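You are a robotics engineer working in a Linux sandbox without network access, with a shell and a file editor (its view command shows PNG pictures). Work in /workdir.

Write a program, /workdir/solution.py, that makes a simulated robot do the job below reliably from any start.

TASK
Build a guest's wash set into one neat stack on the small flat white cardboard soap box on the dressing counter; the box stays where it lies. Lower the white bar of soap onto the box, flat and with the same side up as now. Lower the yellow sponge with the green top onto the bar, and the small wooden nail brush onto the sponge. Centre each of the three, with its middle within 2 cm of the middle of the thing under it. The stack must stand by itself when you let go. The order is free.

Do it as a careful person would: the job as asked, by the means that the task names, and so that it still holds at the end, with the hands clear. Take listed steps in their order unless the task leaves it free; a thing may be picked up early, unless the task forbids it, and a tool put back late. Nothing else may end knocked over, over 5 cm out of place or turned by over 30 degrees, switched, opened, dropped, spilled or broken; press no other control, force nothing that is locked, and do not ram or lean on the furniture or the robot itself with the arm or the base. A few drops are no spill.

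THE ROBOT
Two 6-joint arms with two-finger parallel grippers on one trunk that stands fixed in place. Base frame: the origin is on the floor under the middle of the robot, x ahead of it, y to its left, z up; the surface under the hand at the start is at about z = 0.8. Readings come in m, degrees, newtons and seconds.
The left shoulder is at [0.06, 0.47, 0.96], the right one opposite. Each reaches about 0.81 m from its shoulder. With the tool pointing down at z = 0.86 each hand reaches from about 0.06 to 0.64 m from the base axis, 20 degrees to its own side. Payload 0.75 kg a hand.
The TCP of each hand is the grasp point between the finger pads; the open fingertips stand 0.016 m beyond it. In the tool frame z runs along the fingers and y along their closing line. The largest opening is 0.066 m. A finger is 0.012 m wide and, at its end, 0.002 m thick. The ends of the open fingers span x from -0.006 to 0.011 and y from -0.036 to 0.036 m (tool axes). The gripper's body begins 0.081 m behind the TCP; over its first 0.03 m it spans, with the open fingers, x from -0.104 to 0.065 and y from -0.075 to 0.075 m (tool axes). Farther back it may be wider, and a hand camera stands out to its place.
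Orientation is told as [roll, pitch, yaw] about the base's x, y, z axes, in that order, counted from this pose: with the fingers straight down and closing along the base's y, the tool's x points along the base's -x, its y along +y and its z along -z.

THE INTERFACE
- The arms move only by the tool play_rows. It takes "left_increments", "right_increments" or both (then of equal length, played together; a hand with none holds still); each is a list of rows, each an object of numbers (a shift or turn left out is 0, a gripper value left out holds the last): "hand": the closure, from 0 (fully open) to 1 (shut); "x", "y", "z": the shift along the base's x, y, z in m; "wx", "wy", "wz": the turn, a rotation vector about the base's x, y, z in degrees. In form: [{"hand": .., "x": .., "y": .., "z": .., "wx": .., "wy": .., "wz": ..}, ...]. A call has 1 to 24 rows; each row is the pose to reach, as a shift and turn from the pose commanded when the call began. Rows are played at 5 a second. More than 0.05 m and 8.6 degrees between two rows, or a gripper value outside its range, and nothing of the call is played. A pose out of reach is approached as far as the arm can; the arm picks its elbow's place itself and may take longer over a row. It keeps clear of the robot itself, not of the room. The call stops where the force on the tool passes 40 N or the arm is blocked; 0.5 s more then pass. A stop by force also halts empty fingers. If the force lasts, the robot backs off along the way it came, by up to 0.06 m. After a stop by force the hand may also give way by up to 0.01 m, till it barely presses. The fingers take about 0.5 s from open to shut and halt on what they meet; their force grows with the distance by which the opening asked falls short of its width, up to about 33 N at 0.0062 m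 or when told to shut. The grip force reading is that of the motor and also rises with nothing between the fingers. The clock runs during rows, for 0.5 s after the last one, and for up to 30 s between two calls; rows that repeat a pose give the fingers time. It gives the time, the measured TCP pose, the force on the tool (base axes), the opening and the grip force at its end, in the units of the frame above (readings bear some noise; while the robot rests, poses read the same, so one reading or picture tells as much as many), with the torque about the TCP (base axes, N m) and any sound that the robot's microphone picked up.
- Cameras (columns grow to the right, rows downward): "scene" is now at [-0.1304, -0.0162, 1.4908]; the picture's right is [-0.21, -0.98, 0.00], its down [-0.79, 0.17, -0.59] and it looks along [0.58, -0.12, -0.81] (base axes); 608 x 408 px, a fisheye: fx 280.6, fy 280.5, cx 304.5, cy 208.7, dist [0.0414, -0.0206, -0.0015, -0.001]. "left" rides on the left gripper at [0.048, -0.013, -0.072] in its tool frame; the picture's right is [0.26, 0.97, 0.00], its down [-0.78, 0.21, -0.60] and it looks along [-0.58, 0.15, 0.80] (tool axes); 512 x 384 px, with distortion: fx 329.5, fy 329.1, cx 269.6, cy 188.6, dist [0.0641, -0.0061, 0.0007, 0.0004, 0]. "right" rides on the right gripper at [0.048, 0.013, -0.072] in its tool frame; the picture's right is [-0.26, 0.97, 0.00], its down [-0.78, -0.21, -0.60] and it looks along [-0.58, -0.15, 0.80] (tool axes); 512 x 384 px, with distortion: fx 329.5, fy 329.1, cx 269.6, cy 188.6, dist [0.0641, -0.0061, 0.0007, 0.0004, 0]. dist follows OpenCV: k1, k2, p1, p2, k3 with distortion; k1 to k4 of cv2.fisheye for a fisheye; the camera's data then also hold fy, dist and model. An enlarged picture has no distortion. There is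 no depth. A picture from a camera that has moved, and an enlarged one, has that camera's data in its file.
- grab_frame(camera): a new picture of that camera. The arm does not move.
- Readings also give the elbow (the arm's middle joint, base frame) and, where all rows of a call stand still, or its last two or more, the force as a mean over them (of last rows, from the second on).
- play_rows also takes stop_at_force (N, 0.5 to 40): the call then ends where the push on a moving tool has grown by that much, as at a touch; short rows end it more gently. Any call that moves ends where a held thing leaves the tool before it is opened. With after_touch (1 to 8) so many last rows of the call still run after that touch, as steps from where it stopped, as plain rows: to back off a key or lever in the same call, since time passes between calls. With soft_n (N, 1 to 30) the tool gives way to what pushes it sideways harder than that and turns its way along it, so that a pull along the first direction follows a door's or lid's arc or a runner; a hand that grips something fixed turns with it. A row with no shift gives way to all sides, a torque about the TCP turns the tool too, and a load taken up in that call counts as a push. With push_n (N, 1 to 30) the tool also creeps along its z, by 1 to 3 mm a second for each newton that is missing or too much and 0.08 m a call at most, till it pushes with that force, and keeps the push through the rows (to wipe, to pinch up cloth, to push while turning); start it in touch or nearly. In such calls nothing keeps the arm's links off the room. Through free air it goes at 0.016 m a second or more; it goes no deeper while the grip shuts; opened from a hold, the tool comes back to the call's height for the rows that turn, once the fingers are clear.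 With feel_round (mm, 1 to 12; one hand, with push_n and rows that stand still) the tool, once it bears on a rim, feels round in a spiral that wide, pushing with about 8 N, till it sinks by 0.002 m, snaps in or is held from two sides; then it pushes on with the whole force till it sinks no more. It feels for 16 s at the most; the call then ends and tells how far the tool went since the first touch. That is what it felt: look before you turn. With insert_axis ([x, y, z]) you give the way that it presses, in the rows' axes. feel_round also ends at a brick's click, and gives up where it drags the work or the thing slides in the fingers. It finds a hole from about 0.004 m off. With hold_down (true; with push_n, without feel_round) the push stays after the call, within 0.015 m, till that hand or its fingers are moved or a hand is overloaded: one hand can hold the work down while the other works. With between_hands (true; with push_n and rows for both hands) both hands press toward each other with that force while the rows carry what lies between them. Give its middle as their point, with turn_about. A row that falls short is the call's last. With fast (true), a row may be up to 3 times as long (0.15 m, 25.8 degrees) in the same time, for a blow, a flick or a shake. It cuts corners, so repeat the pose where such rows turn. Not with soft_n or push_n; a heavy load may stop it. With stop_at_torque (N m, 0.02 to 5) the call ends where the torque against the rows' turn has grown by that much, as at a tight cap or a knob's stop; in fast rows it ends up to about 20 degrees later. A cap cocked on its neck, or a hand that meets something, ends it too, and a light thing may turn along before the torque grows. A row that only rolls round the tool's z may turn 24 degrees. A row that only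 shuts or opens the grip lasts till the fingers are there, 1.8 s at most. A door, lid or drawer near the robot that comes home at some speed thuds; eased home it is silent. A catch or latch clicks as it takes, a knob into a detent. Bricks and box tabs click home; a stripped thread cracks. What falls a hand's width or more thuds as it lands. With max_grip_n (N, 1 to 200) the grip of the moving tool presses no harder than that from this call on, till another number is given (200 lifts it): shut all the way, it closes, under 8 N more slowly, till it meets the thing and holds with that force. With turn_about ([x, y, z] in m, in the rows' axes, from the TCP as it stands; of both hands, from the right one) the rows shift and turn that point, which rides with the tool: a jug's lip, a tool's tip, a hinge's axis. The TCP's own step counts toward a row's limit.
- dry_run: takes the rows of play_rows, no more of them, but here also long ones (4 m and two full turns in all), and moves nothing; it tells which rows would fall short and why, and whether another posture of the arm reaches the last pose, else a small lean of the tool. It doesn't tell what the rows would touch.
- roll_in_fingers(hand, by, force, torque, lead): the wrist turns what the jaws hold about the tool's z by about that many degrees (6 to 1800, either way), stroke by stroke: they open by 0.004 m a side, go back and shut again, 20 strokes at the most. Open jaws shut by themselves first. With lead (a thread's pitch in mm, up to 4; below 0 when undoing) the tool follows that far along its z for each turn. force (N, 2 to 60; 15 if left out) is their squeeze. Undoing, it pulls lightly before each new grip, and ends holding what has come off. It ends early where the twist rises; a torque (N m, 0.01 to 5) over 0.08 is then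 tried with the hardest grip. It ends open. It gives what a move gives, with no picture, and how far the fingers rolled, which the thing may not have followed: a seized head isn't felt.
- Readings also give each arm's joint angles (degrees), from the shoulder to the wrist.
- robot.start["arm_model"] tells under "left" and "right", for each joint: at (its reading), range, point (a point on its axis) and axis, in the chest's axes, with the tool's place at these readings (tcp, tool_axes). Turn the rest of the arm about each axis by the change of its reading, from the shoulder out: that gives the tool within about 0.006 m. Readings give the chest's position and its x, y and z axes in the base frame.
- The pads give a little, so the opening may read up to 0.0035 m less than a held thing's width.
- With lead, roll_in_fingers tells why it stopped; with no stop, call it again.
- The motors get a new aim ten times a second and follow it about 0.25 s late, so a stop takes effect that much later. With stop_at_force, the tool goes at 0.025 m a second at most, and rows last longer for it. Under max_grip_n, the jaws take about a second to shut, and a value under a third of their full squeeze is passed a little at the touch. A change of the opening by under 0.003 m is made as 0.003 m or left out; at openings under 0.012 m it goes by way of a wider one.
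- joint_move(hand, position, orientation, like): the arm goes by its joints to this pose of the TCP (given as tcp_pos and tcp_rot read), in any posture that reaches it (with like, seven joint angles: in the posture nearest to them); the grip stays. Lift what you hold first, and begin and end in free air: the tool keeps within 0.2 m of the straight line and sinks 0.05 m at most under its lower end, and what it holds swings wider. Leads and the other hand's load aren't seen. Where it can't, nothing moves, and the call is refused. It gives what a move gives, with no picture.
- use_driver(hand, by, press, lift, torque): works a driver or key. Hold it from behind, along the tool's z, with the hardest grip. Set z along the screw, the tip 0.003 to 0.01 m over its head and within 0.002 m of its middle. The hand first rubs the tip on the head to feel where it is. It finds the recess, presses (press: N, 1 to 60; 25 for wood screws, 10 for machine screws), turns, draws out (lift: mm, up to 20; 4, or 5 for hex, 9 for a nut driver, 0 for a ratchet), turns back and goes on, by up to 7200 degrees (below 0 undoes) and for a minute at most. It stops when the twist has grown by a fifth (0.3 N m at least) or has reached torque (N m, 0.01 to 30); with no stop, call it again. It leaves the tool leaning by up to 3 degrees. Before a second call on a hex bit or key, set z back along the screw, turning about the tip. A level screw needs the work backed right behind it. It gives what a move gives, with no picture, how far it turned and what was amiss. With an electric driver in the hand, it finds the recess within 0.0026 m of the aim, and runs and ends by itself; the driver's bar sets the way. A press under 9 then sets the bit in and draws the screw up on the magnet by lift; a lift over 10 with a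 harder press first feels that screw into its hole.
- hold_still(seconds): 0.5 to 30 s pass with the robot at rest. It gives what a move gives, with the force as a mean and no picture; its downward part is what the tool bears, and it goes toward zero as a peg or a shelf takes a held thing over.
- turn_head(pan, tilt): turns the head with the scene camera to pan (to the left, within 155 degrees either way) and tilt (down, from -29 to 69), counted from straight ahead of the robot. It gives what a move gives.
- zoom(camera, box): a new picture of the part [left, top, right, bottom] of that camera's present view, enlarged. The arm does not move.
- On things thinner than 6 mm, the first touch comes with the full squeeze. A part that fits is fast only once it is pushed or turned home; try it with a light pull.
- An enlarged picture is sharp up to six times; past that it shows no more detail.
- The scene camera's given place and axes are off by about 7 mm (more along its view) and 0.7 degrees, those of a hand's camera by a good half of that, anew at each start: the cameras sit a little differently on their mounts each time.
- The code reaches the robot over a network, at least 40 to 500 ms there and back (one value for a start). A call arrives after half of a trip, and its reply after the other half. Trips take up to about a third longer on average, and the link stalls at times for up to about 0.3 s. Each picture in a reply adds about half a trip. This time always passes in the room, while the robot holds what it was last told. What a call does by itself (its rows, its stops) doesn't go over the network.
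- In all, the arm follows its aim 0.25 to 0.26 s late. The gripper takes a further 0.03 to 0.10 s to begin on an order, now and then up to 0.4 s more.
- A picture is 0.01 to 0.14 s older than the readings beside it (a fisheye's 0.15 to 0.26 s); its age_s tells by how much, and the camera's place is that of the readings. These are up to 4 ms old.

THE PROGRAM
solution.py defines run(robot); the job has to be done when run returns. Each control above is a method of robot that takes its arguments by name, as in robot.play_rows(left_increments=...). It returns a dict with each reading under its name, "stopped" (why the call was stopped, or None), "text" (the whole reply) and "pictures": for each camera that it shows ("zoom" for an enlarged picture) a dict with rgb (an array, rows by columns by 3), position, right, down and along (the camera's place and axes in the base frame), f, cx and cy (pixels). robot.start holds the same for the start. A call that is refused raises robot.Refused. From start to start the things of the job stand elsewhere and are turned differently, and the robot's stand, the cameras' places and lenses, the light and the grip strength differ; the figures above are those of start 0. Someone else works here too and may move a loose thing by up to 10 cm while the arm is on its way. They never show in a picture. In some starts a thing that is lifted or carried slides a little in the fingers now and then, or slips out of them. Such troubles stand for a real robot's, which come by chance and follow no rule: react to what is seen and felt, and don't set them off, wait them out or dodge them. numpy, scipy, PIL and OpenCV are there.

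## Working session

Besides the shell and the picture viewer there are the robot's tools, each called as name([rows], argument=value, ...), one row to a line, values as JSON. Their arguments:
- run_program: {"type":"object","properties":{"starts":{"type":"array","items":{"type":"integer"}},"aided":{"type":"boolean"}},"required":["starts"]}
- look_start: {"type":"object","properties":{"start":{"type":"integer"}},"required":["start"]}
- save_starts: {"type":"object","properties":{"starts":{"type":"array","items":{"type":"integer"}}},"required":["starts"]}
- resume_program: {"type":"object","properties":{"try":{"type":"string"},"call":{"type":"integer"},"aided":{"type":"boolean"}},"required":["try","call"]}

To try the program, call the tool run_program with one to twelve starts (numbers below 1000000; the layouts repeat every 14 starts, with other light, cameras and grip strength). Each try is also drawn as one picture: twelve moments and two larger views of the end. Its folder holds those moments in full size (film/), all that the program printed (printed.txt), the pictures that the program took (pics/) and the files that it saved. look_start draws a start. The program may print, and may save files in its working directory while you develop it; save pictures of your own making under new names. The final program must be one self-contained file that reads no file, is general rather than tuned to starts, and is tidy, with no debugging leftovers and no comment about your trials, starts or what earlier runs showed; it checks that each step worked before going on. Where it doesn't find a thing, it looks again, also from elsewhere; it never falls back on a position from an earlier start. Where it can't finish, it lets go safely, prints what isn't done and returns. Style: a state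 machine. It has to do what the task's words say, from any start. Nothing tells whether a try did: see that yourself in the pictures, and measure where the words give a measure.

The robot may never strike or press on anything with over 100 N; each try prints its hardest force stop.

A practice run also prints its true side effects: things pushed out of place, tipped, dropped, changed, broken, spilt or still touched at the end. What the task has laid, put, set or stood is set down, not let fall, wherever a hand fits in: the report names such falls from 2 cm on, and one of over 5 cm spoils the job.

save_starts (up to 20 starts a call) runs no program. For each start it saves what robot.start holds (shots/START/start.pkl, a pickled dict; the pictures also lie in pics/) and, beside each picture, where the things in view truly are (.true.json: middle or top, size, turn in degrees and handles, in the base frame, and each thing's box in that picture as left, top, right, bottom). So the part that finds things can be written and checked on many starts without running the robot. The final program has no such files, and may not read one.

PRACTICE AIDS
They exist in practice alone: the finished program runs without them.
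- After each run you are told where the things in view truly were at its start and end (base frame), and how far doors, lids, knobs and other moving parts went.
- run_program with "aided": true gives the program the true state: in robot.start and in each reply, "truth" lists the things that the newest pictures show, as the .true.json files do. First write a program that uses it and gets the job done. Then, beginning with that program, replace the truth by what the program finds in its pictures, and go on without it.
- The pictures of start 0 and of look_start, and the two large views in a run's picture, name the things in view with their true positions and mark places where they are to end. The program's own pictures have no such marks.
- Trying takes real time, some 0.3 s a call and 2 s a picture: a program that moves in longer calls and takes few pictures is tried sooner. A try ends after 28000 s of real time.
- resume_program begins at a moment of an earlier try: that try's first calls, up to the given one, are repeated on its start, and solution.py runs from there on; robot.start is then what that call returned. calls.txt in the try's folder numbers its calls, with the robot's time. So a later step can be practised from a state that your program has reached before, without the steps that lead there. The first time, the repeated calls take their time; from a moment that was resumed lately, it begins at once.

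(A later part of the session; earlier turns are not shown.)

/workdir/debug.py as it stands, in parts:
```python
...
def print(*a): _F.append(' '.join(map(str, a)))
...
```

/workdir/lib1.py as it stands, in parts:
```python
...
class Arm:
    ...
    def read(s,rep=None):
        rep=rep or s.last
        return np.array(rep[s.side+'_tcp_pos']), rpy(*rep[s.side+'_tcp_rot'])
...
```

```bash
cd /workdir && cat src/p2_vision.py
```

```text
# ------------------------------------------------------------------------------------ vision

class View:
    """A picture with its camera, and maps of how well each pixel fits each thing's colour."""

    def __init__(self, picture, offset=0.0, counter=None):
        self.picture = picture
        self.position = np.asarray(picture["position"], float) + offset
        self.axes = np.array([picture[axis] for axis in ("right", "down", "along")], float)
        self.rgb = cv2.GaussianBlur(picture["rgb"].astype(np.float32), (0, 0), 0.9)
        self.height, self.width = self.rgb.shape[:2]
        self.hidden = np.zeros((self.height, self.width), np.uint8)
        self.pixels_per_m = picture["f"] * abs(self.axes[2, 2]) / (self.position[2] - COUNTER_Z)
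        self._classify(counter)

    def _classify(self, counter):
        """Colours count relative to the counter's, which takes out the light's cast."""
        log = np.log(self.rgb + 4)
        tones = np.dstack([log[..., 0] - log[..., 1], log[..., 2] - log[..., 1], log.mean(2)])
        samples = tones[::4, ::4].reshape(-1, 3)
        samples = samples[samples[:, 2] > np.percentile(samples[:, 2], 90) - 0.8]
        share = 30 if counter is None else 5
        counter = np.median(samples, axis=0) if counter is None else counter
        for _ in range(3):
            near = np.linalg.norm(samples[:, :2] - counter[:2], axis=1)
            counter = np.median(samples[near <= max(0.05, np.percentile(near, share))], axis=0)
        self.counter = counter
        red, blue, light = np.moveaxis(tones - counter, 2, 0)
        lit = ramp(light, -1.0, -0.7)
        white = ramp(blue - red, 0.04, 0.12) * ramp(red, -0.2, -0.14) * ramp(blue, 0.34, 0.26) * lit
        green = ramp(red, -0.2, -0.4) * ramp(blue, 0.0, -0.1)
        yellow = ramp(blue + red, -0.2, -0.4) * ramp(blue, -0.25, -0.4)
        wood = ramp(red - blue, 0.13, 0.27) * ramp(red, 0.03, 0.09) * ramp(red, 0.45, 0.35) * lit
        self.tones = red, blue, light
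        self.maps = {
            "white": white,
            "green": green,
            "yellow": yellow * (1 - green),
            "sponge": np.maximum(green, yellow),
            "dark": ramp(light, -0.8, -1.2) * (1 - green)}
        lettering = cv2.getStructuringElement(cv2.MORPH_ELLIPSE, (int(0.005 * self.pixels_per_m) * 2 + 1,) * 2)
        self.maps["carton"] = cv2.morphologyEx(white, cv2.MORPH_CLOSE, lettering)
        self.maps["wood"] = cv2.morphologyEx(wood * (1 - yellow), cv2.MORPH_CLOSE, lettering)
        ink = ramp(cv2.morphologyEx(light, cv2.MORPH_BLACKHAT, lettering), 0.1, 0.25)
        self.maps["print"] = cv2.dilate(ink, lettering)
        mottling = cv2.cornerMinEigenVal(light, int(0.004 * self.pixels_per_m) * 2 + 1)
        self.maps["bristles"] = ramp(mottling, 0.025 ** 2, 0.05 ** 2)

    def shifted(self, motion):
        """The same picture with its camera moved by a frame."""
        twin = copy(self)
        twin.position, twin.axes = motion[0] @ self.position + motion[1], self.axes @ motion[0].T
        return twin

    def project(self, points):
        local = (points - self.position) @ self.axes.T
        flat = local[..., :2] / np.maximum(local[..., 2:], 0.005)
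        radius = np.maximum(np.linalg.norm(flat, axis=-1, keepdims=True), 1e-9)
        picture = self.picture
        if picture.get("model") == "fisheye":
            angle = np.arctan(radius)
            flat = flat * angle * np.polyval([*picture["dist"][::-1], 1], angle ** 2) / radius
        elif picture.get("model") == "radial":
            k1, k2 = picture["dist"][:2]
            flat = flat * np.polyval([k2, k1, 1], np.minimum(radius, 1.5) ** 2)
        return flat * [picture["f"], picture.get("fy", picture["f"])] + [picture["cx"], picture["cy"]]

    def outline(self, vertices, frame, count=90):
        """Points of a convex solid, in its own frame, evenly spread along its outline."""
        pixels = self.project(placed(vertices, frame))
        loop = cv2.convexHull(pixels.astype(np.float32), returnPoints=False).ravel()
        loop = np.append(loop, loop[0])
        arc = np.append(0, np.cumsum(np.linalg.norm(np.diff(vertices[loop], axis=0), axis=1)))
        steps = (np.arange(count) + 0.5) * arc[-1] / count
        return np.column_stack([np.interp(steps, arc, vertices[loop, axis]) for axis in range(3)])

    def silhouette(self, vertices, frame):
        mask = np.zeros((self.height, self.width), np.uint8)
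        hull = cv2.convexHull(self.project(placed(vertices, frame)).astype(np.float32))
        return cv2.fillConvexPoly(mask, np.int32(hull * 8), 1, shift=3)

    def layers(self, shape, frame):
        """The colour and the vertices of each part of a thing, the nearest last."""
        return sorted(shape.parts or [(shape.colour, shape.vertices)],
                      key=lambda part: -np.linalg.norm(placed(part[1].mean(axis=0), frame) - self.position))

    def sample(self, image, pixels, outside=0.0):
        return map_coordinates(image, [pixels[..., 1], pixels[..., 0]], output=np.float32, order=1, cval=outside)


def find_edges(view, colour, pixels, blocked, backdrop, span):
    """Seek along an outline's normals for a sharp edge with the colour inside and not outside.

    Against the backdrop, which has that colour too, any sharp edge counts. Gives the normals, the
    distance to the edge along each, its strength, and which were in sight.
    """
    tangents = np.roll(pixels, -1, axis=0) - np.roll(pixels, 1, axis=0)
    normals = tangents[:, ::-1] * [1, -1] / (np.linalg.norm(tangents, axis=1, keepdims=True) + 1e-9)
    normals *= np.sign(np.sum(normals * (pixels - pixels.mean(axis=0))))
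    rim = int(np.clip(np.median(np.linalg.norm(np.diff(pixels, axis=0), axis=1)) * 1.5, 3, 14))
    steps = np.arange(-span - rim - 2, span + 6.01, 0.5)
    lines = pixels[:, None] + steps[:, None] * normals[:, None]
    clear = view.sample(blocked, lines, outside=1.0) < 0.01
    usable = minimum_filter1d(clear, 13, axis=1) & (np.abs(steps) <= span)
    share = gaussian_filter1d(view.sample(view.maps[colour], lines), 2, axis=1)
    inside = maximum_filter1d(share, 2 * rim + 1, axis=1, origin=rim)
    outside = np.roll(share * (1 - view.sample(backdrop, lines)), -6, axis=1)
    gate = np.maximum(inside - outside, 0) * usable
    colours = np.stack([view.sample(view.rgb[..., channel], lines) for channel in range(3)])
    contrast = np.linalg.norm(gaussian_filter1d(np.log(colours + 30), 1.5, axis=2, order=1), axis=0)
    merit = gate * np.sqrt(contrast) * (1 - 0.4 * (steps / span) ** 2)
    best = np.argmax(merit, axis=1)
    strength = (gate * ramp(contrast, 0.003, 0.012))[np.arange(len(pixels)), best]
    peak = (contrast * (np.abs(steps - steps[best][:, None]) <= 2)) ** 4 + 1e-20
    return normals, peak @ steps / peak.sum(axis=1), strength, usable[:, np.argmin(np.abs(steps))]


def fit(view, shapes, frames_of, mean, information, spans, start=None):
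    """Move solids until their outlines lie on the picture's edges, seeking within each span in turn.

    frames_of turns the parameters into a frame for each solid; mean and information are the prior.
    Gives the parameters, their information matrix and the support for each solid.
    """
    values = np.array(mean if start is None else start, float)
    probes = np.diag(0.02 / np.sqrt(np.diag(information)))
    for span in spans:
        frames = frames_of(values)
        probed = [frames_of(values + probe) for probe in probes]
        masks = {name: view.silhouette(shapes[name].vertices, frame) for name, frame in frames.items()}
        rows, misses, weights, support = [], [], [], {}
        for name, frame in frames.items():
            points = view.outline(shapes[name].vertices, frame)
            pixels = view.project(placed(points, frame))
            blocked, backdrop = surroundings(view, name, frames, masks, span)
            normals, miss, strength, in_sight = find_edges(view, shapes[name].colour, pixels, blocked, backdrop, span)
            shifts = [view.project(placed(points, moved[name])) - pixels for moved in probed]
            rows.append(np.einsum("knc,nc->nk", shifts, normals) / np.diag(probes))
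            misses.append(miss)
            weights.append(ramp(strength, 0.15, 0.5))
            on_edge = in_sight & (strength > 0.2) & (np.abs(miss) < 2.5)
            support[name] = Support(in_sight.mean(), on_edge.sum() / max(in_sight.sum(), 1))
        rows, misses, weights = np.vstack(rows), np.concatenate(misses), np.concatenate(weights)
        change, scale = np.zeros(len(values)), max(0.8, span / 4)
        for softness in (4, 2, 1, 1):
            trust = weights / (1 + ((misses - rows @ change) / (softness * scale)) ** 2) / (3 * scale) ** 2
            posterior = information + rows.T @ (rows * trust[:, None])
            change = np.linalg.solve(posterior, rows.T @ (trust * misses) + information @ (mean - values))
        values = values + change
    return values, posterior, support


def surroundings(view, name, frames, masks, span):
    """The pixels in which a solid's outline cannot be seen, and those with its own colour behind it.

    The soap's faint rim against the white box counts only in the last, fine steps of a fit, and
    the box's rim close beside it not at all.
    """
    blocked, backdrop, point = view.hidden.copy(), np.zeros_like(view.hidden), frames[name][1]
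    margin = np.ones((int(0.005 * view.pixels_per_m) * 2 + 1,) * 2)
    for other in frames.keys() - {name}:
        other_point = frames[other][1]
        if abs(other_point[2] - point[2]) > 0.02:
            in_front = other_point[2] > point[2]
        else:
            in_front = np.linalg.norm(other_point - view.position) < np.linalg.norm(point - view.position)
        alike, fine = {name, other} == {"soap", "box"}, span < 0.004 * view.pixels_per_m
        if alike and fine and in_front:
            blocked |= cv2.dilate(masks[other], margin)
        elif alike and fine:
            backdrop |= cv2.dilate(masks[other], margin)
        elif alike or in_front:
            blocked |= masks[other]
    return blocked, backdrop


def lettering(view, frame):
    """Where the lettering on the soap's top lies off its middle, in its frame; None if none shows."""
    cell = 0.0004
    points = np.stack(np.broadcast_arrays(np.arange(-0.032, 0.032, cell)[:, None],
                                          np.arange(-0.014, 0.014, cell), 0.0), axis=-1)
    pixels = view.project(placed(points + UP * SOAP.size[2], frame))
    clear = minimum_filter(view.sample(view.hidden, pixels, outside=1.0) < 0.01, 9)
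    ink = cv2.morphologyEx(view.sample(view.tones[2], pixels), cv2.MORPH_BLACKHAT, np.ones((9, 9)))
    ink = ramp(ink, 0.035, 0.06) * clear
    if ink.sum() * cell ** 2 < 2e-5:
        return None
    return np.average(points.reshape(-1, 3), axis=0, weights=ink.ravel()) * [clear.mean() > 0.9, 1, 0]


def overlap(first, second):
    """How far two maps agree, from 0 to 1."""
    return np.minimum(first, second).sum() / max(np.maximum(first, second).sum(), 1.0)


def rocked(view, spot):
    """The soap's spot, tilted about its middle as its lettering shows; its outline tells too little."""
    offset, half = lettering(view, spot.frame), SOAP.size[2] / 2
    if offset is None or np.linalg.norm(offset * [0.5, 1, 0]) < 0.0016:
        return spot
    top = spot.frame[0] @ (offset + UP * half)
    top /= np.linalg.norm(top)
    tilt = np.degrees(np.cross(UP, top) / np.sinc(np.arccos(top[2]) / np.pi))
    return Spot(SOAP, *(placed(UP * half, spot.frame) - top * half), spot.yaw, *tilt[:2])


@dataclass(frozen=True)
class Support:
    """The share of an outline that is in sight, and the share of that which lies on edges."""
    in_sight: float
    confirmed: float


def confirmed(support):
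    """The share of all outlines in sight that lies on edges; little in sight counts for less."""
    return sum(share.in_sight * share.confirmed for share in support.values()) / max(
        sum(share.in_sight for share in support.values()), 0.35)
```

```bash
cd /workdir && cat src/p3_survey.py src/p4_plan.py
```

```text
# ------------------------------------------------------------------------------------ survey

CELL = 0.0025
GRID_X = np.arange(0.2, 0.7, CELL)
GRID_Y = np.arange(-0.4, 0.5, CELL)
LIKELY = 0.65
CERTAIN = 0.85


def from_above(view, image, z):
    """An image of a view, laid out on the level plane at z: rows along x, columns along y."""
    plane = np.stack(np.broadcast_arrays(GRID_X[:, None], GRID_Y[None, :], z), axis=-1)
    return view.sample(image, view.project(plane))


def regions(view, things):
    """The pixels in which each thing should show, given those in front of it."""
    order = sorted(things, key=lambda name: (round(things[name].z, 2), -things[name].x))
    labels = np.full((view.height, view.width), -1)
    for index, name in enumerate(order):
        spot = things[name]
        vertices = np.vstack([spot.shape.vertices, *(vertices for _, vertices in spot.shape.parts)])
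        labels[view.silhouette(vertices, spot.frame) > 0] = index
    return {name: (labels == index) & (view.hidden == 0) for index, name in enumerate(order)}


def colour_match(view, spot, region):
    """How well a region has a thing's colours, from 0 to 1; lettering speaks against the soap."""
    matches = np.full(region.shape, np.nan)
    for colour, vertices in view.layers(spot.shape, spot.frame):
        matches = np.where(view.silhouette(vertices, spot.frame), view.maps[colour], matches)
    matches = matches[region & np.isfinite(matches)]
    return float(matches.mean() - (inked(view, region) if spot.shape is SOAP else 0.0)) if matches.size else 0.0


def inked(view, region):
    core = cv2.erode(region.astype(np.uint8), np.ones((int(np.sqrt(region.sum()) / 3) + 1,) * 2)) > 0
    return float(view.maps["print"][core].mean()) if core.any() else 0.0


def carried(group, origin, target):
    """A group of things after the rigid move that takes the spot origin to target."""
    rotation = turn(UP * (target.yaw - origin.yaw))
    return {name: Spot(spot.shape, *(rotation @ (spot.point - origin.point) + target.point),
                       wrap(spot.yaw + target.yaw - origin.yaw)) for name, spot in group.items()}


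def candidates(view, group, count=3, turns=None):
    """The likeliest places of a pile of things, by matching its outline all over the counter."""
    base = next(iter(group.values()))
    level = (base.z + max(spot.top for spot in group.values())) / 2
    ray = base.point - view.position
    maps = [from_above(view, view.maps[spot.shape.colour] * (1 - view.hidden), level) for spot in group.values()]
    turns = turns or range(0, 180 if len(group) == 1 else 360, 15)
    scores = []
    for angle in turns:
        labels = np.zeros((97, 97), np.uint8)
        for index, spot in enumerate(carried(group, base, base.moved(-base.x, -base.y, angle)).values(), 1):
            points = placed(spot.shape.vertices, spot.frame)
            flat = (points + np.outer(level - points[:, 2], ray / ray[2]))[:, 1::-1] / CELL + 48
            cv2.fillConvexPoly(labels, np.int32(cv2.convexHull(flat.astype(np.float32)) * 8), index, shift=3)
        score = 0
        for index, colours in enumerate(maps, 1):
            inside = np.float32(labels == index)
            ring = cv2.dilate(inside, np.ones((7, 7))) * (labels == 0)
            score = score + cv2.filter2D(colours, -1, inside - 2 * ring, borderType=cv2.BORDER_CONSTANT)
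        scores.append(score / np.count_nonzero(labels))
    best, turned = np.max(scores, axis=0), np.argmax(scores, axis=0)
    for _ in range(count):
        row, column = np.unravel_index(np.argmax(best), best.shape)
        if best[row, column] < 0.25:
            return
        yield carried(group, base, base.moved(
            GRID_X[row] - base.x, GRID_Y[column] - base.y, turns[turned[row, column]]))
        cv2.circle(best, (int(column), int(row)), 16, 0, -1)


def nudged(things, changes):
    """Things shifted and turned by three numbers each; under the sponge the soap goes with the box."""
    changes = dict(zip(things, np.reshape(changes, (-1, 3))))
    if {"box", "soap", "sponge"} <= things.keys() and things["sponge"].z > things["soap"].z:
        changes["soap"] = changes["box"]
    return {name: spot.moved(*changes[name]) for name, spot in things.items()}


def refine(view, group):
    """Fit a pile of things to a view, first as one body, then each by itself.

    White on white, the soap is told from the box only to some millimetres; less is left as it was.
    """
    def fitted(spots_of, sigmas):
        values, _, support = fit(
            view, shapes_of(group), lambda trial: {name: spot.frame for name, spot in spots_of(trial).items()},
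            np.zeros(len(sigmas)), np.diag(np.power(sigmas, -2.0)), (8, 5, 3, 3))
        return spots_of(values), support

    base = next(iter(group.values()))
    rigid, rigid_support = fitted(lambda values: carried(group, base, base.moved(*values)), [0.01, 0.01, 10])
    free, support = fitted(lambda values: nudged(rigid, values), [0.004, 0.004, 3] * len(group))
    if list(group) == ["box", "soap"]:
        if carried(free, free["box"], rigid["box"])["soap"].distance(rigid["soap"]) < 0.007:
            return rigid, rigid_support
    return free, support


def likeness(view, group, support):
    """How sure it is, from 0 to 1, that a fitted pile is what the picture shows."""
    shown, top = regions(view, group), list(group)[-1]
    matches = [colour_match(view, spot, shown[name]) for name, spot in group.items()]
    match = np.average(matches, weights=[shown[name].sum() + 1 for name in group])
    blank = 1 - ramp(inked(view, shown[top]), 0.1, 0.4) if top == "box" else 0.0
    return (min(match, matches[-1]) + confirmed(support) - blank) / 2


def guesses_for(view, group):
    """Places for a pile as a whole; the best is also tried with its upper layers found each by itself."""
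    guesses = list(candidates(view, group))
    for guess in guesses[:1]:
        upper = [name for name in ("sponge", "brush") if name in guess and len(guess) > 1]
        alone = {name: found[name] for name in upper for found in candidates(view, {name: guess[name]}, 1)}
        guesses += [{**guess, **alone}] if alone else []
    return guesses


def locate(view, group):
    """Find a pile of things (bottom first), the top one in any posture; None where nothing fits."""
    group = next(candidates(view, group, 1), group)
    top, expected = list(group.items())[-1]
    best, best_likeness = None, LIKELY
    for shape in sorted(POSTURES[top], key=lambda shape: shape is not expected.shape):
        for guess in guesses_for(view, {**group, top: replace(expected, shape=shape)}):
            found, support = refine(view, guess)
            sureness = likeness(view, found, support) - (0.0 if shape is expected.shape else 0.05)
            if sureness > best_likeness:
                best, best_likeness = found, sureness
        if best_likeness > CERTAIN:
            break
    return best


def without_things(view, things):
    """The view with the known things counted as hidden."""
    view = copy(view)
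    view.hidden = view.hidden | np.any(list(regions(view, things).values()), axis=0)
    return view


def without_colours(view, names):
    """The view with all that has the colour of the named things counted as hidden."""
    view = copy(view)
    for name in names:
        patches = np.uint8(view.maps[POSTURES[name][0].colour] > 0.5)
        view.hidden = view.hidden | cv2.morphologyEx(patches, cv2.MORPH_OPEN, np.ones((5, 5)))
    return view


def with_loose(view, things):
    """Known things, together with those of the rest that rest on the counter beside them."""
    things = dict(things)
    for name in LAYERS:
        loose = None if name in things else locate(without_things(view, things), {name: Spot(POSTURES[name][0])})
        if loose and not any(spot.covers(loose[name].footprint(0.008))
                             for spot in things.values() if not spot.is_stacked):
            things.update(loose)
    return things


def glimpse(view, name, near):
    """Roughly where a thing is, by the patch of its colour nearest to a spot; None if there is none."""
    patches = [guess[name] for guess in candidates(view, {name: Spot(POSTURES[name][0])})]
    return min((patch for patch in patches if patch.distance(near) < 0.25), key=near.distance, default=None)


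def interpret(view, pile):
    """Where the four things are: the stack is the expected pile, a lower part of it, or its top alone on the box."""
    stacks = [list(pile)[:height] for height in range(len(pile), 0, -1)]
    if len(pile) > 2:
        stacks.append(["box", list(pile)[-1]])
    best, best_area = {}, 0.0
    for names in stacks:
        floors = COUNTER_Z + np.cumsum([0, *(pile[name].shape.size[2] for name in names)])
        stack = locate(without_colours(view, {"sponge", "brush"} - set(names)),
                       {name: replace(pile[name], z=floor) for name, floor in zip(names, floors)})
        if stack is None or not all(stack[lower].covers(stack[upper].point) for lower, upper in zip(names, names[1:])):
            continue
        things = with_loose(view, stack)
        area = sum(region.sum() * (2 * colour_match(view, things[name], region) - 1)
                   for name, region in regions(view, things).items())
        if (len(things), area) > (len(best), 1.01 * best_area):
            best, best_area = things, area
    return best


def clutter_and_edge(view, things):
    """For each cell of the grid, the distance to other belongings and to the counter's front edge.

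    Belongings are patches of some size with sharp edges or a strong colour; shadows and stains are not.
    """
    red, blue, light = view.tones
    edge = GRID_X[front_edge(from_above(view, light, COUNTER_Z), things)]
    inland = np.broadcast_to(GRID_X[:, None] - edge, (len(GRID_X), len(GRID_Y)))
    covered = np.any(list(regions(view, things).values()), axis=0)
    covered = cv2.dilate(from_above(view, np.float32(covered), COUNTER_Z), np.ones((11, 11))) > 0
    smooth = cv2.morphologyEx(light, cv2.MORPH_GRADIENT, np.ones((3, 3))) < 0.14
    bare = from_above(view, np.float32(smooth & (np.hypot(red, blue) < 0.2) & (light > -1)), COUNTER_Z) > 0.5
    _, patches = cv2.connectedComponents(np.uint8(~bare & ~covered & (inland > 0.02)))
    clutter = (patches > 0) & (np.bincount(patches.ravel())[patches] * CELL ** 2 > 0.0004)
    return cv2.distanceTransform(np.uint8(~clutter), cv2.DIST_L2, 5) * CELL, inland


def front_edge(light, things):
    """The grid row of the counter's front edge: the farthest long line before the nearest thing."""
    steps = np.abs(gaussian_filter1d(light, 1, axis=0, order=1))
    lines = np.median(maximum_filter1d(steps, 5, axis=0)[:, np.abs(GRID_Y) < 0.25], axis=1)
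    lines[GRID_X > min(spot.x for spot in things.values())] = 0
    return int(np.flatnonzero(lines >= min(0.02, lines.max()))[-1])


# ---------------------------------------------------------------------------------- planning

SHOULDERS = {"left": np.array([0.06, 0.47, 0.96]), "right": np.array([0.06, -0.47, 0.96])}
ARM_LENGTH = 0.606
WRIST_LENGTH = 0.2
FINGERTIP = 0.016
FULL_OPENING = 0.066
CLUTTER_TOP = COUNTER_Z + 0.07
HOVER = 0.085
MOVE_COST = 3.0
OVERTURN = 112


@dataclass(frozen=True)
class Grip:
    """A way of handling a thing: where the hand goes in its frame, and what the fingers do there.

    A grip without force only shoves.
    """
    heading: float
    lean: float
    offset: tuple
    tips: float
    opening: float
    cost: float
    force: float = 0.0
    widths: tuple = (0.0, 0.0)
    flip: float = field(default=0.0, compare=False)

    @property
    def frame(self):
        height = self.tips + FINGERTIP * np.cos(np.radians(self.lean))
        return attitude(self.heading + self.flip, self.lean), turn(UP * self.flip) @ [*self.offset, height]


LEAN_COSTS = {0: 0.5, 10: 0.15, 20: 0.0, 28: 0.1, 35: 0.3}
OVERTURNING_GRIPS = [Grip(0, 42, (0.012, 0), 0.009, FULL_OPENING, 0.0, 200, (0.049, 0.059))]


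def grips_for(name, shape):
    """The sponge is as wide as the fingers open, so it is taken gently by a corner, and only lying flat."""
    if name == "sponge":
        return [Grip(45 * sign, lean, (0.0375, 0.0225 * sign), 0.014, FULL_OPENING, cost, 4, (0.028, 0.05))
                for sign in (1, -1) for lean, cost in ((13, 0.0), (18, 1.0))]
    tips, opening, widths = {SOAP: (0.009, FULL_OPENING, (0.049, 0.059)),
                             BRUSH: (0.013, 0.048, (0.03, 0.04))}.get(shape, (0.007, 0.054, (0.028, 0.04)))
    return [Grip(0, lean, (0, 0), tips, opening, cost, 200, widths) for lean, cost in LEAN_COSTS.items()]


def shoves_for(spot, direction):
    """The fingers behind a thing; a standing sponge is best toppled from its green side, near its top."""
    size, ahead = spot.shape.size, turn(UP * direction)[:, 0]
    offset = -ahead * (np.abs(ahead) @ size / 2 + 0.028)
    greenward = sum(ahead @ vertices.mean(axis=0) for colour, vertices in spot.shape.parts if colour == "green")
    drawback = 10 * abs(ahead[0]) + 250 * max(greenward, 0) if spot.is_standing else 0.0
    return [Grip(direction + back, lean, tuple(offset[:2]), max(0.012, size[2] - 0.022), 0.024, cost + drawback)
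            for back in (0, 180) for lean, cost in LEAN_COSTS.items()]


def finger(sign, opening, length):
    """Vertices of the outer part of a finger, in the tool's frame."""
    return np.array([[x, sign * (opening / 2 + y), FINGERTIP - back] for back in (0.0, length)
                     for x in (-0.0014 - 0.33 * back, 0.0085 + 0.22 * back)
                     for y in (0.078 * back, 0.002 + 0.38 * back)])


def hand_points(opening):
    """Points on the outside of the fingers and the gripper's body, in the tool's frame."""
    fingers = [finger(sign, opening, length)[[5, 7]] for sign in (1, -1) for length in np.arange(0, 0.08, 0.014)]
    body = [*product((-0.035, 0.035), np.linspace(-0.075, 0.075, 7), [-0.075]),
            *product([0.067], (-0.025, 0.0, 0.025), [-0.068]),
            *product((-0.07, -0.104), (-0.04, 0.0, 0.04), (-0.1, -0.14))]
    return np.vstack([*fingers, body])


def posture(side, axes, point):
    """The shoulder's distance to the wrist, the wrist's heading from it, and its bend and twist."""
    offset = point - WRIST_LENGTH * axes[..., 2] - SHOULDERS[side]
    stretch = np.linalg.norm(offset, axis=-1)
    heading = np.arctan2(offset[..., 1], offset[..., 0])
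    pitch = np.arcsin(offset[..., 2] / stretch) - np.arccos(np.minimum(stretch / ARM_LENGTH, 1))
    forearm = np.stack([np.cos(heading) * np.cos(pitch), np.sin(heading) * np.cos(pitch), np.sin(pitch)], axis=-1)
    x, y, z = np.einsum("...i,...ij->j...", forearm, axes)
    return stretch, np.degrees(heading), np.degrees(np.arccos(z)), np.degrees(np.arctan2(y, -x))


def strain(side, axes, point):
    """The cost of a pose for an arm: how near it comes to the limits of its reach and of its wrist."""
    stretch, _, bend, twist = posture(side, axes, point)
    limits = [ramp(stretch, 0.585, 0.615), ramp(stretch, 0.33, 0.25), ramp(np.abs(twist), 150, 185),
              ramp(bend, 112, 135), ramp(bend, 20, -10)]
    return ramp(stretch, 0.555, 0.585) ** 2 + 60 * np.sum(np.square(limits), axis=0)


def look_up(grid, points):
    rows = np.clip(np.rint((points[..., 0] - GRID_X[0]) / CELL).astype(int), 0, len(GRID_X) - 1)
    columns = np.clip(np.rint((points[..., 1] - GRID_Y[0]) / CELL).astype(int), 0, len(GRID_Y) - 1)
    return grid[rows, columns]


@dataclass(frozen=True)
class Obstacle:
    """Something upright: each grid cell's distance to its footprint, and its top."""
    distance: np.ndarray
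    top: float

    def clearance(self, points):
        return np.hypot(look_up(self.distance, points), np.maximum(points[..., 2] - self.top, 0)).min(axis=-1)


def everywhere(top):
    return Obstacle(np.zeros((len(GRID_X), len(GRID_Y))), top)


def obstacles_of(things, without=None):
    obstacles = []
    for spot in (spot for name, spot in things.items() if name != without):
        cells = np.stack(np.broadcast_arrays(GRID_X[:, None] - spot.x, GRID_Y[None, :] - spot.y), axis=-1)
        outside = np.abs(cells @ turn(UP * spot.yaw)[:2, :2]) - np.array(spot.shape.size[:2]) / 2
        obstacles.append(Obstacle(np.linalg.norm(np.maximum(outside, 0), axis=-1), spot.top))
    return obstacles


def next_spot(pile, shape):
    """Where the next thing belongs on a pile: over the top one's middle, in line with it.

    The sponge rocks on the soap's domed top, so the brush goes over the soap's ridge to balance it.
    """
    name, spot = list(pile.items())[-1]
    if name == "sponge":
        across = pile["soap"].frame[0][:, 1]
        spot = spot.moved(*across[:2] * np.clip((pile["soap"].point - spot.point) @ across, -0.008, 0.008))
    return replace(spot, shape=shape, z=spot.top)


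def pile_below(pile, name):
    """The pile as it is, or will be, when it is the named thing's turn."""
    below = {}
    for layer in LAYERS[:LAYERS.index(name)]:
        below[layer] = pile.get(layer) or next_spot(below, POSTURES[layer][0])
    return below


def overturned(spot):
    """A spot's thing on its end, tilted so far that it will fall onto its other face."""
    spot = Spot(spot.shape, spot.x, spot.y, 0.0, spot.yaw, *(turn(UP * spot.yaw)[:2, 1] * -OVERTURN))
    return replace(spot, z=COUNTER_Z - placed(spot.shape.vertices, spot.frame)[:, 2].min())


@dataclass(frozen=True)
class Move:
    """One arm brings a thing from one spot to another."""
    name: str
    side: str
    grip: Grip
    source: Spot
    target: Spot
    cost: float


def cheapest(moves):
    return min(moves, key=lambda move: move.cost)


class Planner:
    """Rates ways of moving the things by the strain on the arms and the room around the hands."""

    def __init__(self, clutter, inland):
        self.clutter, self.inland = Obstacle(clutter, CLUTTER_TOP), inland
        self.low_clutter = Obstacle(clutter, COUNTER_Z + 0.02)
        self.failures = Counter()

    def shun(self, move):
        """Make a failed move dearer, and a little also all others with that arm and heading."""
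        self.failures.update([(move.side, move.grip), (move.side, move.name, move.grip.heading)])

    def hold_costs(self, name, grips, spots, obstacles):
        """The cost of each grip with each arm (rows) at each of the spots (columns)."""
        rotations = np.array([spot.frame[0] for spot in spots])
        points, costs = np.array([spot.point for spot in spots]), []
        for grip in grips:
            axes, tcp = rotations @ grip.frame[0], rotations @ grip.frame[1] + points
            hand = hand_points(grip.opening) @ axes.transpose(0, 2, 1) + tcp[:, None]
            room = np.min([obstacle.clearance(hand) for obstacle in obstacles], axis=0)
            crowding = 2 * ramp(room, 0.03, 0.01) ** 2 + 20 * ramp(room, 0.01, 0.0) ** 2
            crowding += 2 * ramp(self.clutter.clearance(hand), 0.015, 0.0)
            crowding += 10 * ramp(self.low_clutter.clearance(hand), 0.008, 0.0)
            for side in SHOULDERS:
                failures = 0.3 * self.failures[side, grip] ** 2 + 0.1 * self.failures[side, name, grip.heading] ** 2
                costs.append(crowding + strain(side, axes, tcp + UP * HOVER) + grip.cost + failures)
        return np.array(costs)

    def best_holds(self, name, grips, spots, obstacles):
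        """As hold_costs for the better way round of each spot, and the turn that makes it so."""
        both = [self.hold_costs(name, grips, [spot.moved(0, 0, flip) for spot in spots], obstacles)
                for flip in (0, 180)]
        return np.min(both, axis=0), 180 * np.argmin(both, axis=0)

    def take_cost(self, name, things):
        spot = things[name]
        return self.best_holds(name, grips_for(name, spot.shape), [spot], obstacles_of(things, name))[0].min()

    def free_spots(self, shape, obstacles):
        """Spots on the bare counter where a thing could be set down, each with its cost."""
        free = np.min([self.inland, self.clutter.distance, *(other.distance for other in obstacles)], axis=0)
        spots = [Spot(shape, GRID_X[row], GRID_Y[column], COUNTER_Z, yaw)
                 for row, column in product(range(32, 140, 6), range(60, 300, 6)) if free[row, column] > 0.03
                 for yaw in range(0, 180, 15)]
        room = look_up(free, np.array([spot.footprint() for spot in spots])).min(axis=1)
        costs = 2 * ramp(room, 0.045, 0.015) ** 2 + 10 * ramp(room, 0.018, 0.008)
        return [spot for spot, space in zip(spots, room) if space > 0.008], costs[room > 0.008]

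    def best_carry(self, name, things, grips, ends, end_costs, end_turns):
        """The cheapest way of taking a thing to one of the ends, given what each hold costs there."""
        take, turns = self.best_holds(name, grips, [things[name]], obstacles_of(things, name))
        hold, end = np.unravel_index(np.argmin(take + end_costs), end_costs.shape)
        grip, side = list(product(grips, SHOULDERS))[hold]
        target = ends[end].moved(0, 0, end_turns[hold, end] - turns[hold, 0])
        return Move(name, side, replace(grip, flip=turns[hold, 0]), things[name], target,
                    take[hold, 0] + end_costs[hold, end])

    def ways(self, name, things, pile):
        """The first moves of the cheapest ways onto the pile: directly, by way of free spots, after a shove."""
        shape, pile = things[name].shape, pile_below(pile, name)
        grips, later = grips_for(name, shape), obstacles_of({**things, **pile}, name)
        around = later + obstacles_of(things, name)
        skews = np.arange(-90, 90, 10)
        goals = [next_spot(pile, shape).moved(0, 0, skew) for skew in skews]
        put, put_turns = self.best_holds(name, grips, goals, later)
        put = put + np.sqrt(np.abs(skews)) * 1.5
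        spots, spot_costs = self.free_spots(shape, around)
        rest, rest_turns = self.best_holds(name, grips, spots, around)
        onward = spot_costs + MOVE_COST + (rest + put.min(axis=1, keepdims=True)).min(axis=0)
        second_rest = (rest + onward).min(axis=1, keepdims=True)
        onward = np.minimum(onward, spot_costs + MOVE_COST + (rest + second_rest).min(axis=0))
        moves = [self.best_carry(name, things, grips, goals, put, put_turns),
                 self.best_carry(name, things, grips, spots, rest + onward, rest_turns)]
        if not things[name].is_stacked:
            shove, relayed = self.shove(name, things), moves[1].cost - self.take_cost(name, things)
            moves.append(replace(shove, cost=shove.cost + relayed + 2 * MOVE_COST))
        return moves

    def aside(self, name, things, pile):
        """The best move that brings a thing to a free spot."""
        return cheapest(self.ways(name, things, pile)[1:])

    def shove(self, name, things):
        """The best push of a thing to where it can be taken; the hand ends one step farther on than it."""
        source, others, moves = things[name], obstacles_of(things, name), []
        fixed = np.min([self.inland - 0.015, self.clutter.distance, obstacles_of({"box": things["box"]})[0].distance],
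                       axis=0)
        loose = np.min([other.distance for other in others], axis=0)
        lengths, least = np.arange(0, 0.15, 0.02), 5 if source.is_standing else 3
        for direction in range(0, 360, 90):
            track = [source.moved(*turn(UP * (source.yaw + direction))[:2, 0] * length) for length in lengths]
            bodies = np.array([spot.footprint(0.005) for spot in track])
            jams = np.sum(10 * (look_up(fixed, bodies) <= 0) + (look_up(loose, bodies) <= 0), axis=1)
            jams = np.maximum.accumulate(jams - jams[0])
            ends = [replace(spot, shape=POSTURES[name][0], z=COUNTER_Z) for spot in track]
            takes = self.best_holds(name, grips_for(name, ends[0].shape), ends, others)[0].min(axis=0)
            grips = shoves_for(source, direction)
            costs = np.maximum.accumulate(self.hold_costs(name, grips, track, others), axis=1)
            costs = costs[:, least:] + (2 * jams + takes + 10 * lengths)[least - 1:-1]
            hold, end = np.unravel_index(np.argmin(costs), costs.shape)
            grip, side = list(product(grips, SHOULDERS))[hold]
            moves.append(Move(name, side, grip, source, track[least + end], costs[hold, end]))
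        return cheapest(moves)

    def overturning(self, name, things, pile):
        """The move that turns a thing over on a free spot, or that first brings it to where there is room."""
        others = obstacles_of(things, name)
        spots, spot_costs = self.free_spots(things[name].shape, others)
        ends = [overturned(spot.moved(0, 0, flip)) for flip in (0, 180) for spot in spots]
        costs = self.hold_costs(name, OVERTURNING_GRIPS, ends, others) + 3 * np.tile(spot_costs, 2)
        move = self.best_carry(name, things, OVERTURNING_GRIPS, ends, costs, 0 * costs)
        return move if move.cost < 3 * MOVE_COST else self.aside(name, things, pile)

    def burden(self, things, pile):
        """How hard the loose things will be to take, each at its turn."""
        return sum(self.take_cost(name, {**things, **pile_below(pile, name)}) for name in things if name not in pile)

    def next_move(self, things, pile):
        """The next layer's move, unless a later one lies in its way or too near the growing stack."""
        relief = {name: self.burden(things, pile) - self.take_cost(name, things)
                  - self.burden({other: spot for other, spot in things.items() if other != name}, pile)
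                  for name in LAYERS[len(pile) + 1:]}
        if relief and max(relief.values()) > MOVE_COST:
            return self.aside(max(relief, key=relief.get), things, pile)
        return cheapest(self.ways(LAYERS[len(pile)], things, pile))
```

```bash
cd /workdir && python - <<'E'
import ast,re,collections
src=open('solution.py').read(); t=ast.parse(src)
names=collections.Counter(re.findall(r'[A-Za-z_]\w*',src))
for n in ast.walk(t):
    if isinstance(n,(ast.Import,ast.ImportFrom)):
        for a in n.names:
            k=a.asname or a.name
            if names[k]<2: print('unused import',k)
    if isinstance(n,(ast.FunctionDef,ast.ClassDef)) and names[n.name]<2: print('once',n.name)
for n in t.body:
    if isinstance(n,ast.Assign):
        for x in n.targets:
            if isinstance(x,ast.Name) and names[x.id]<2: print('unused',x.id)
print('truth' in src, 'open(' in src)
E
md5sum solution.py; cp solution.py final_v22.py
```

```text
once prepare
once search
once plan
once approach
once carry
once overturn
once retreat
once recover
once give_up
False False
03ff8dfbd97bca7bb66117f80d460ae2  solution.py
```

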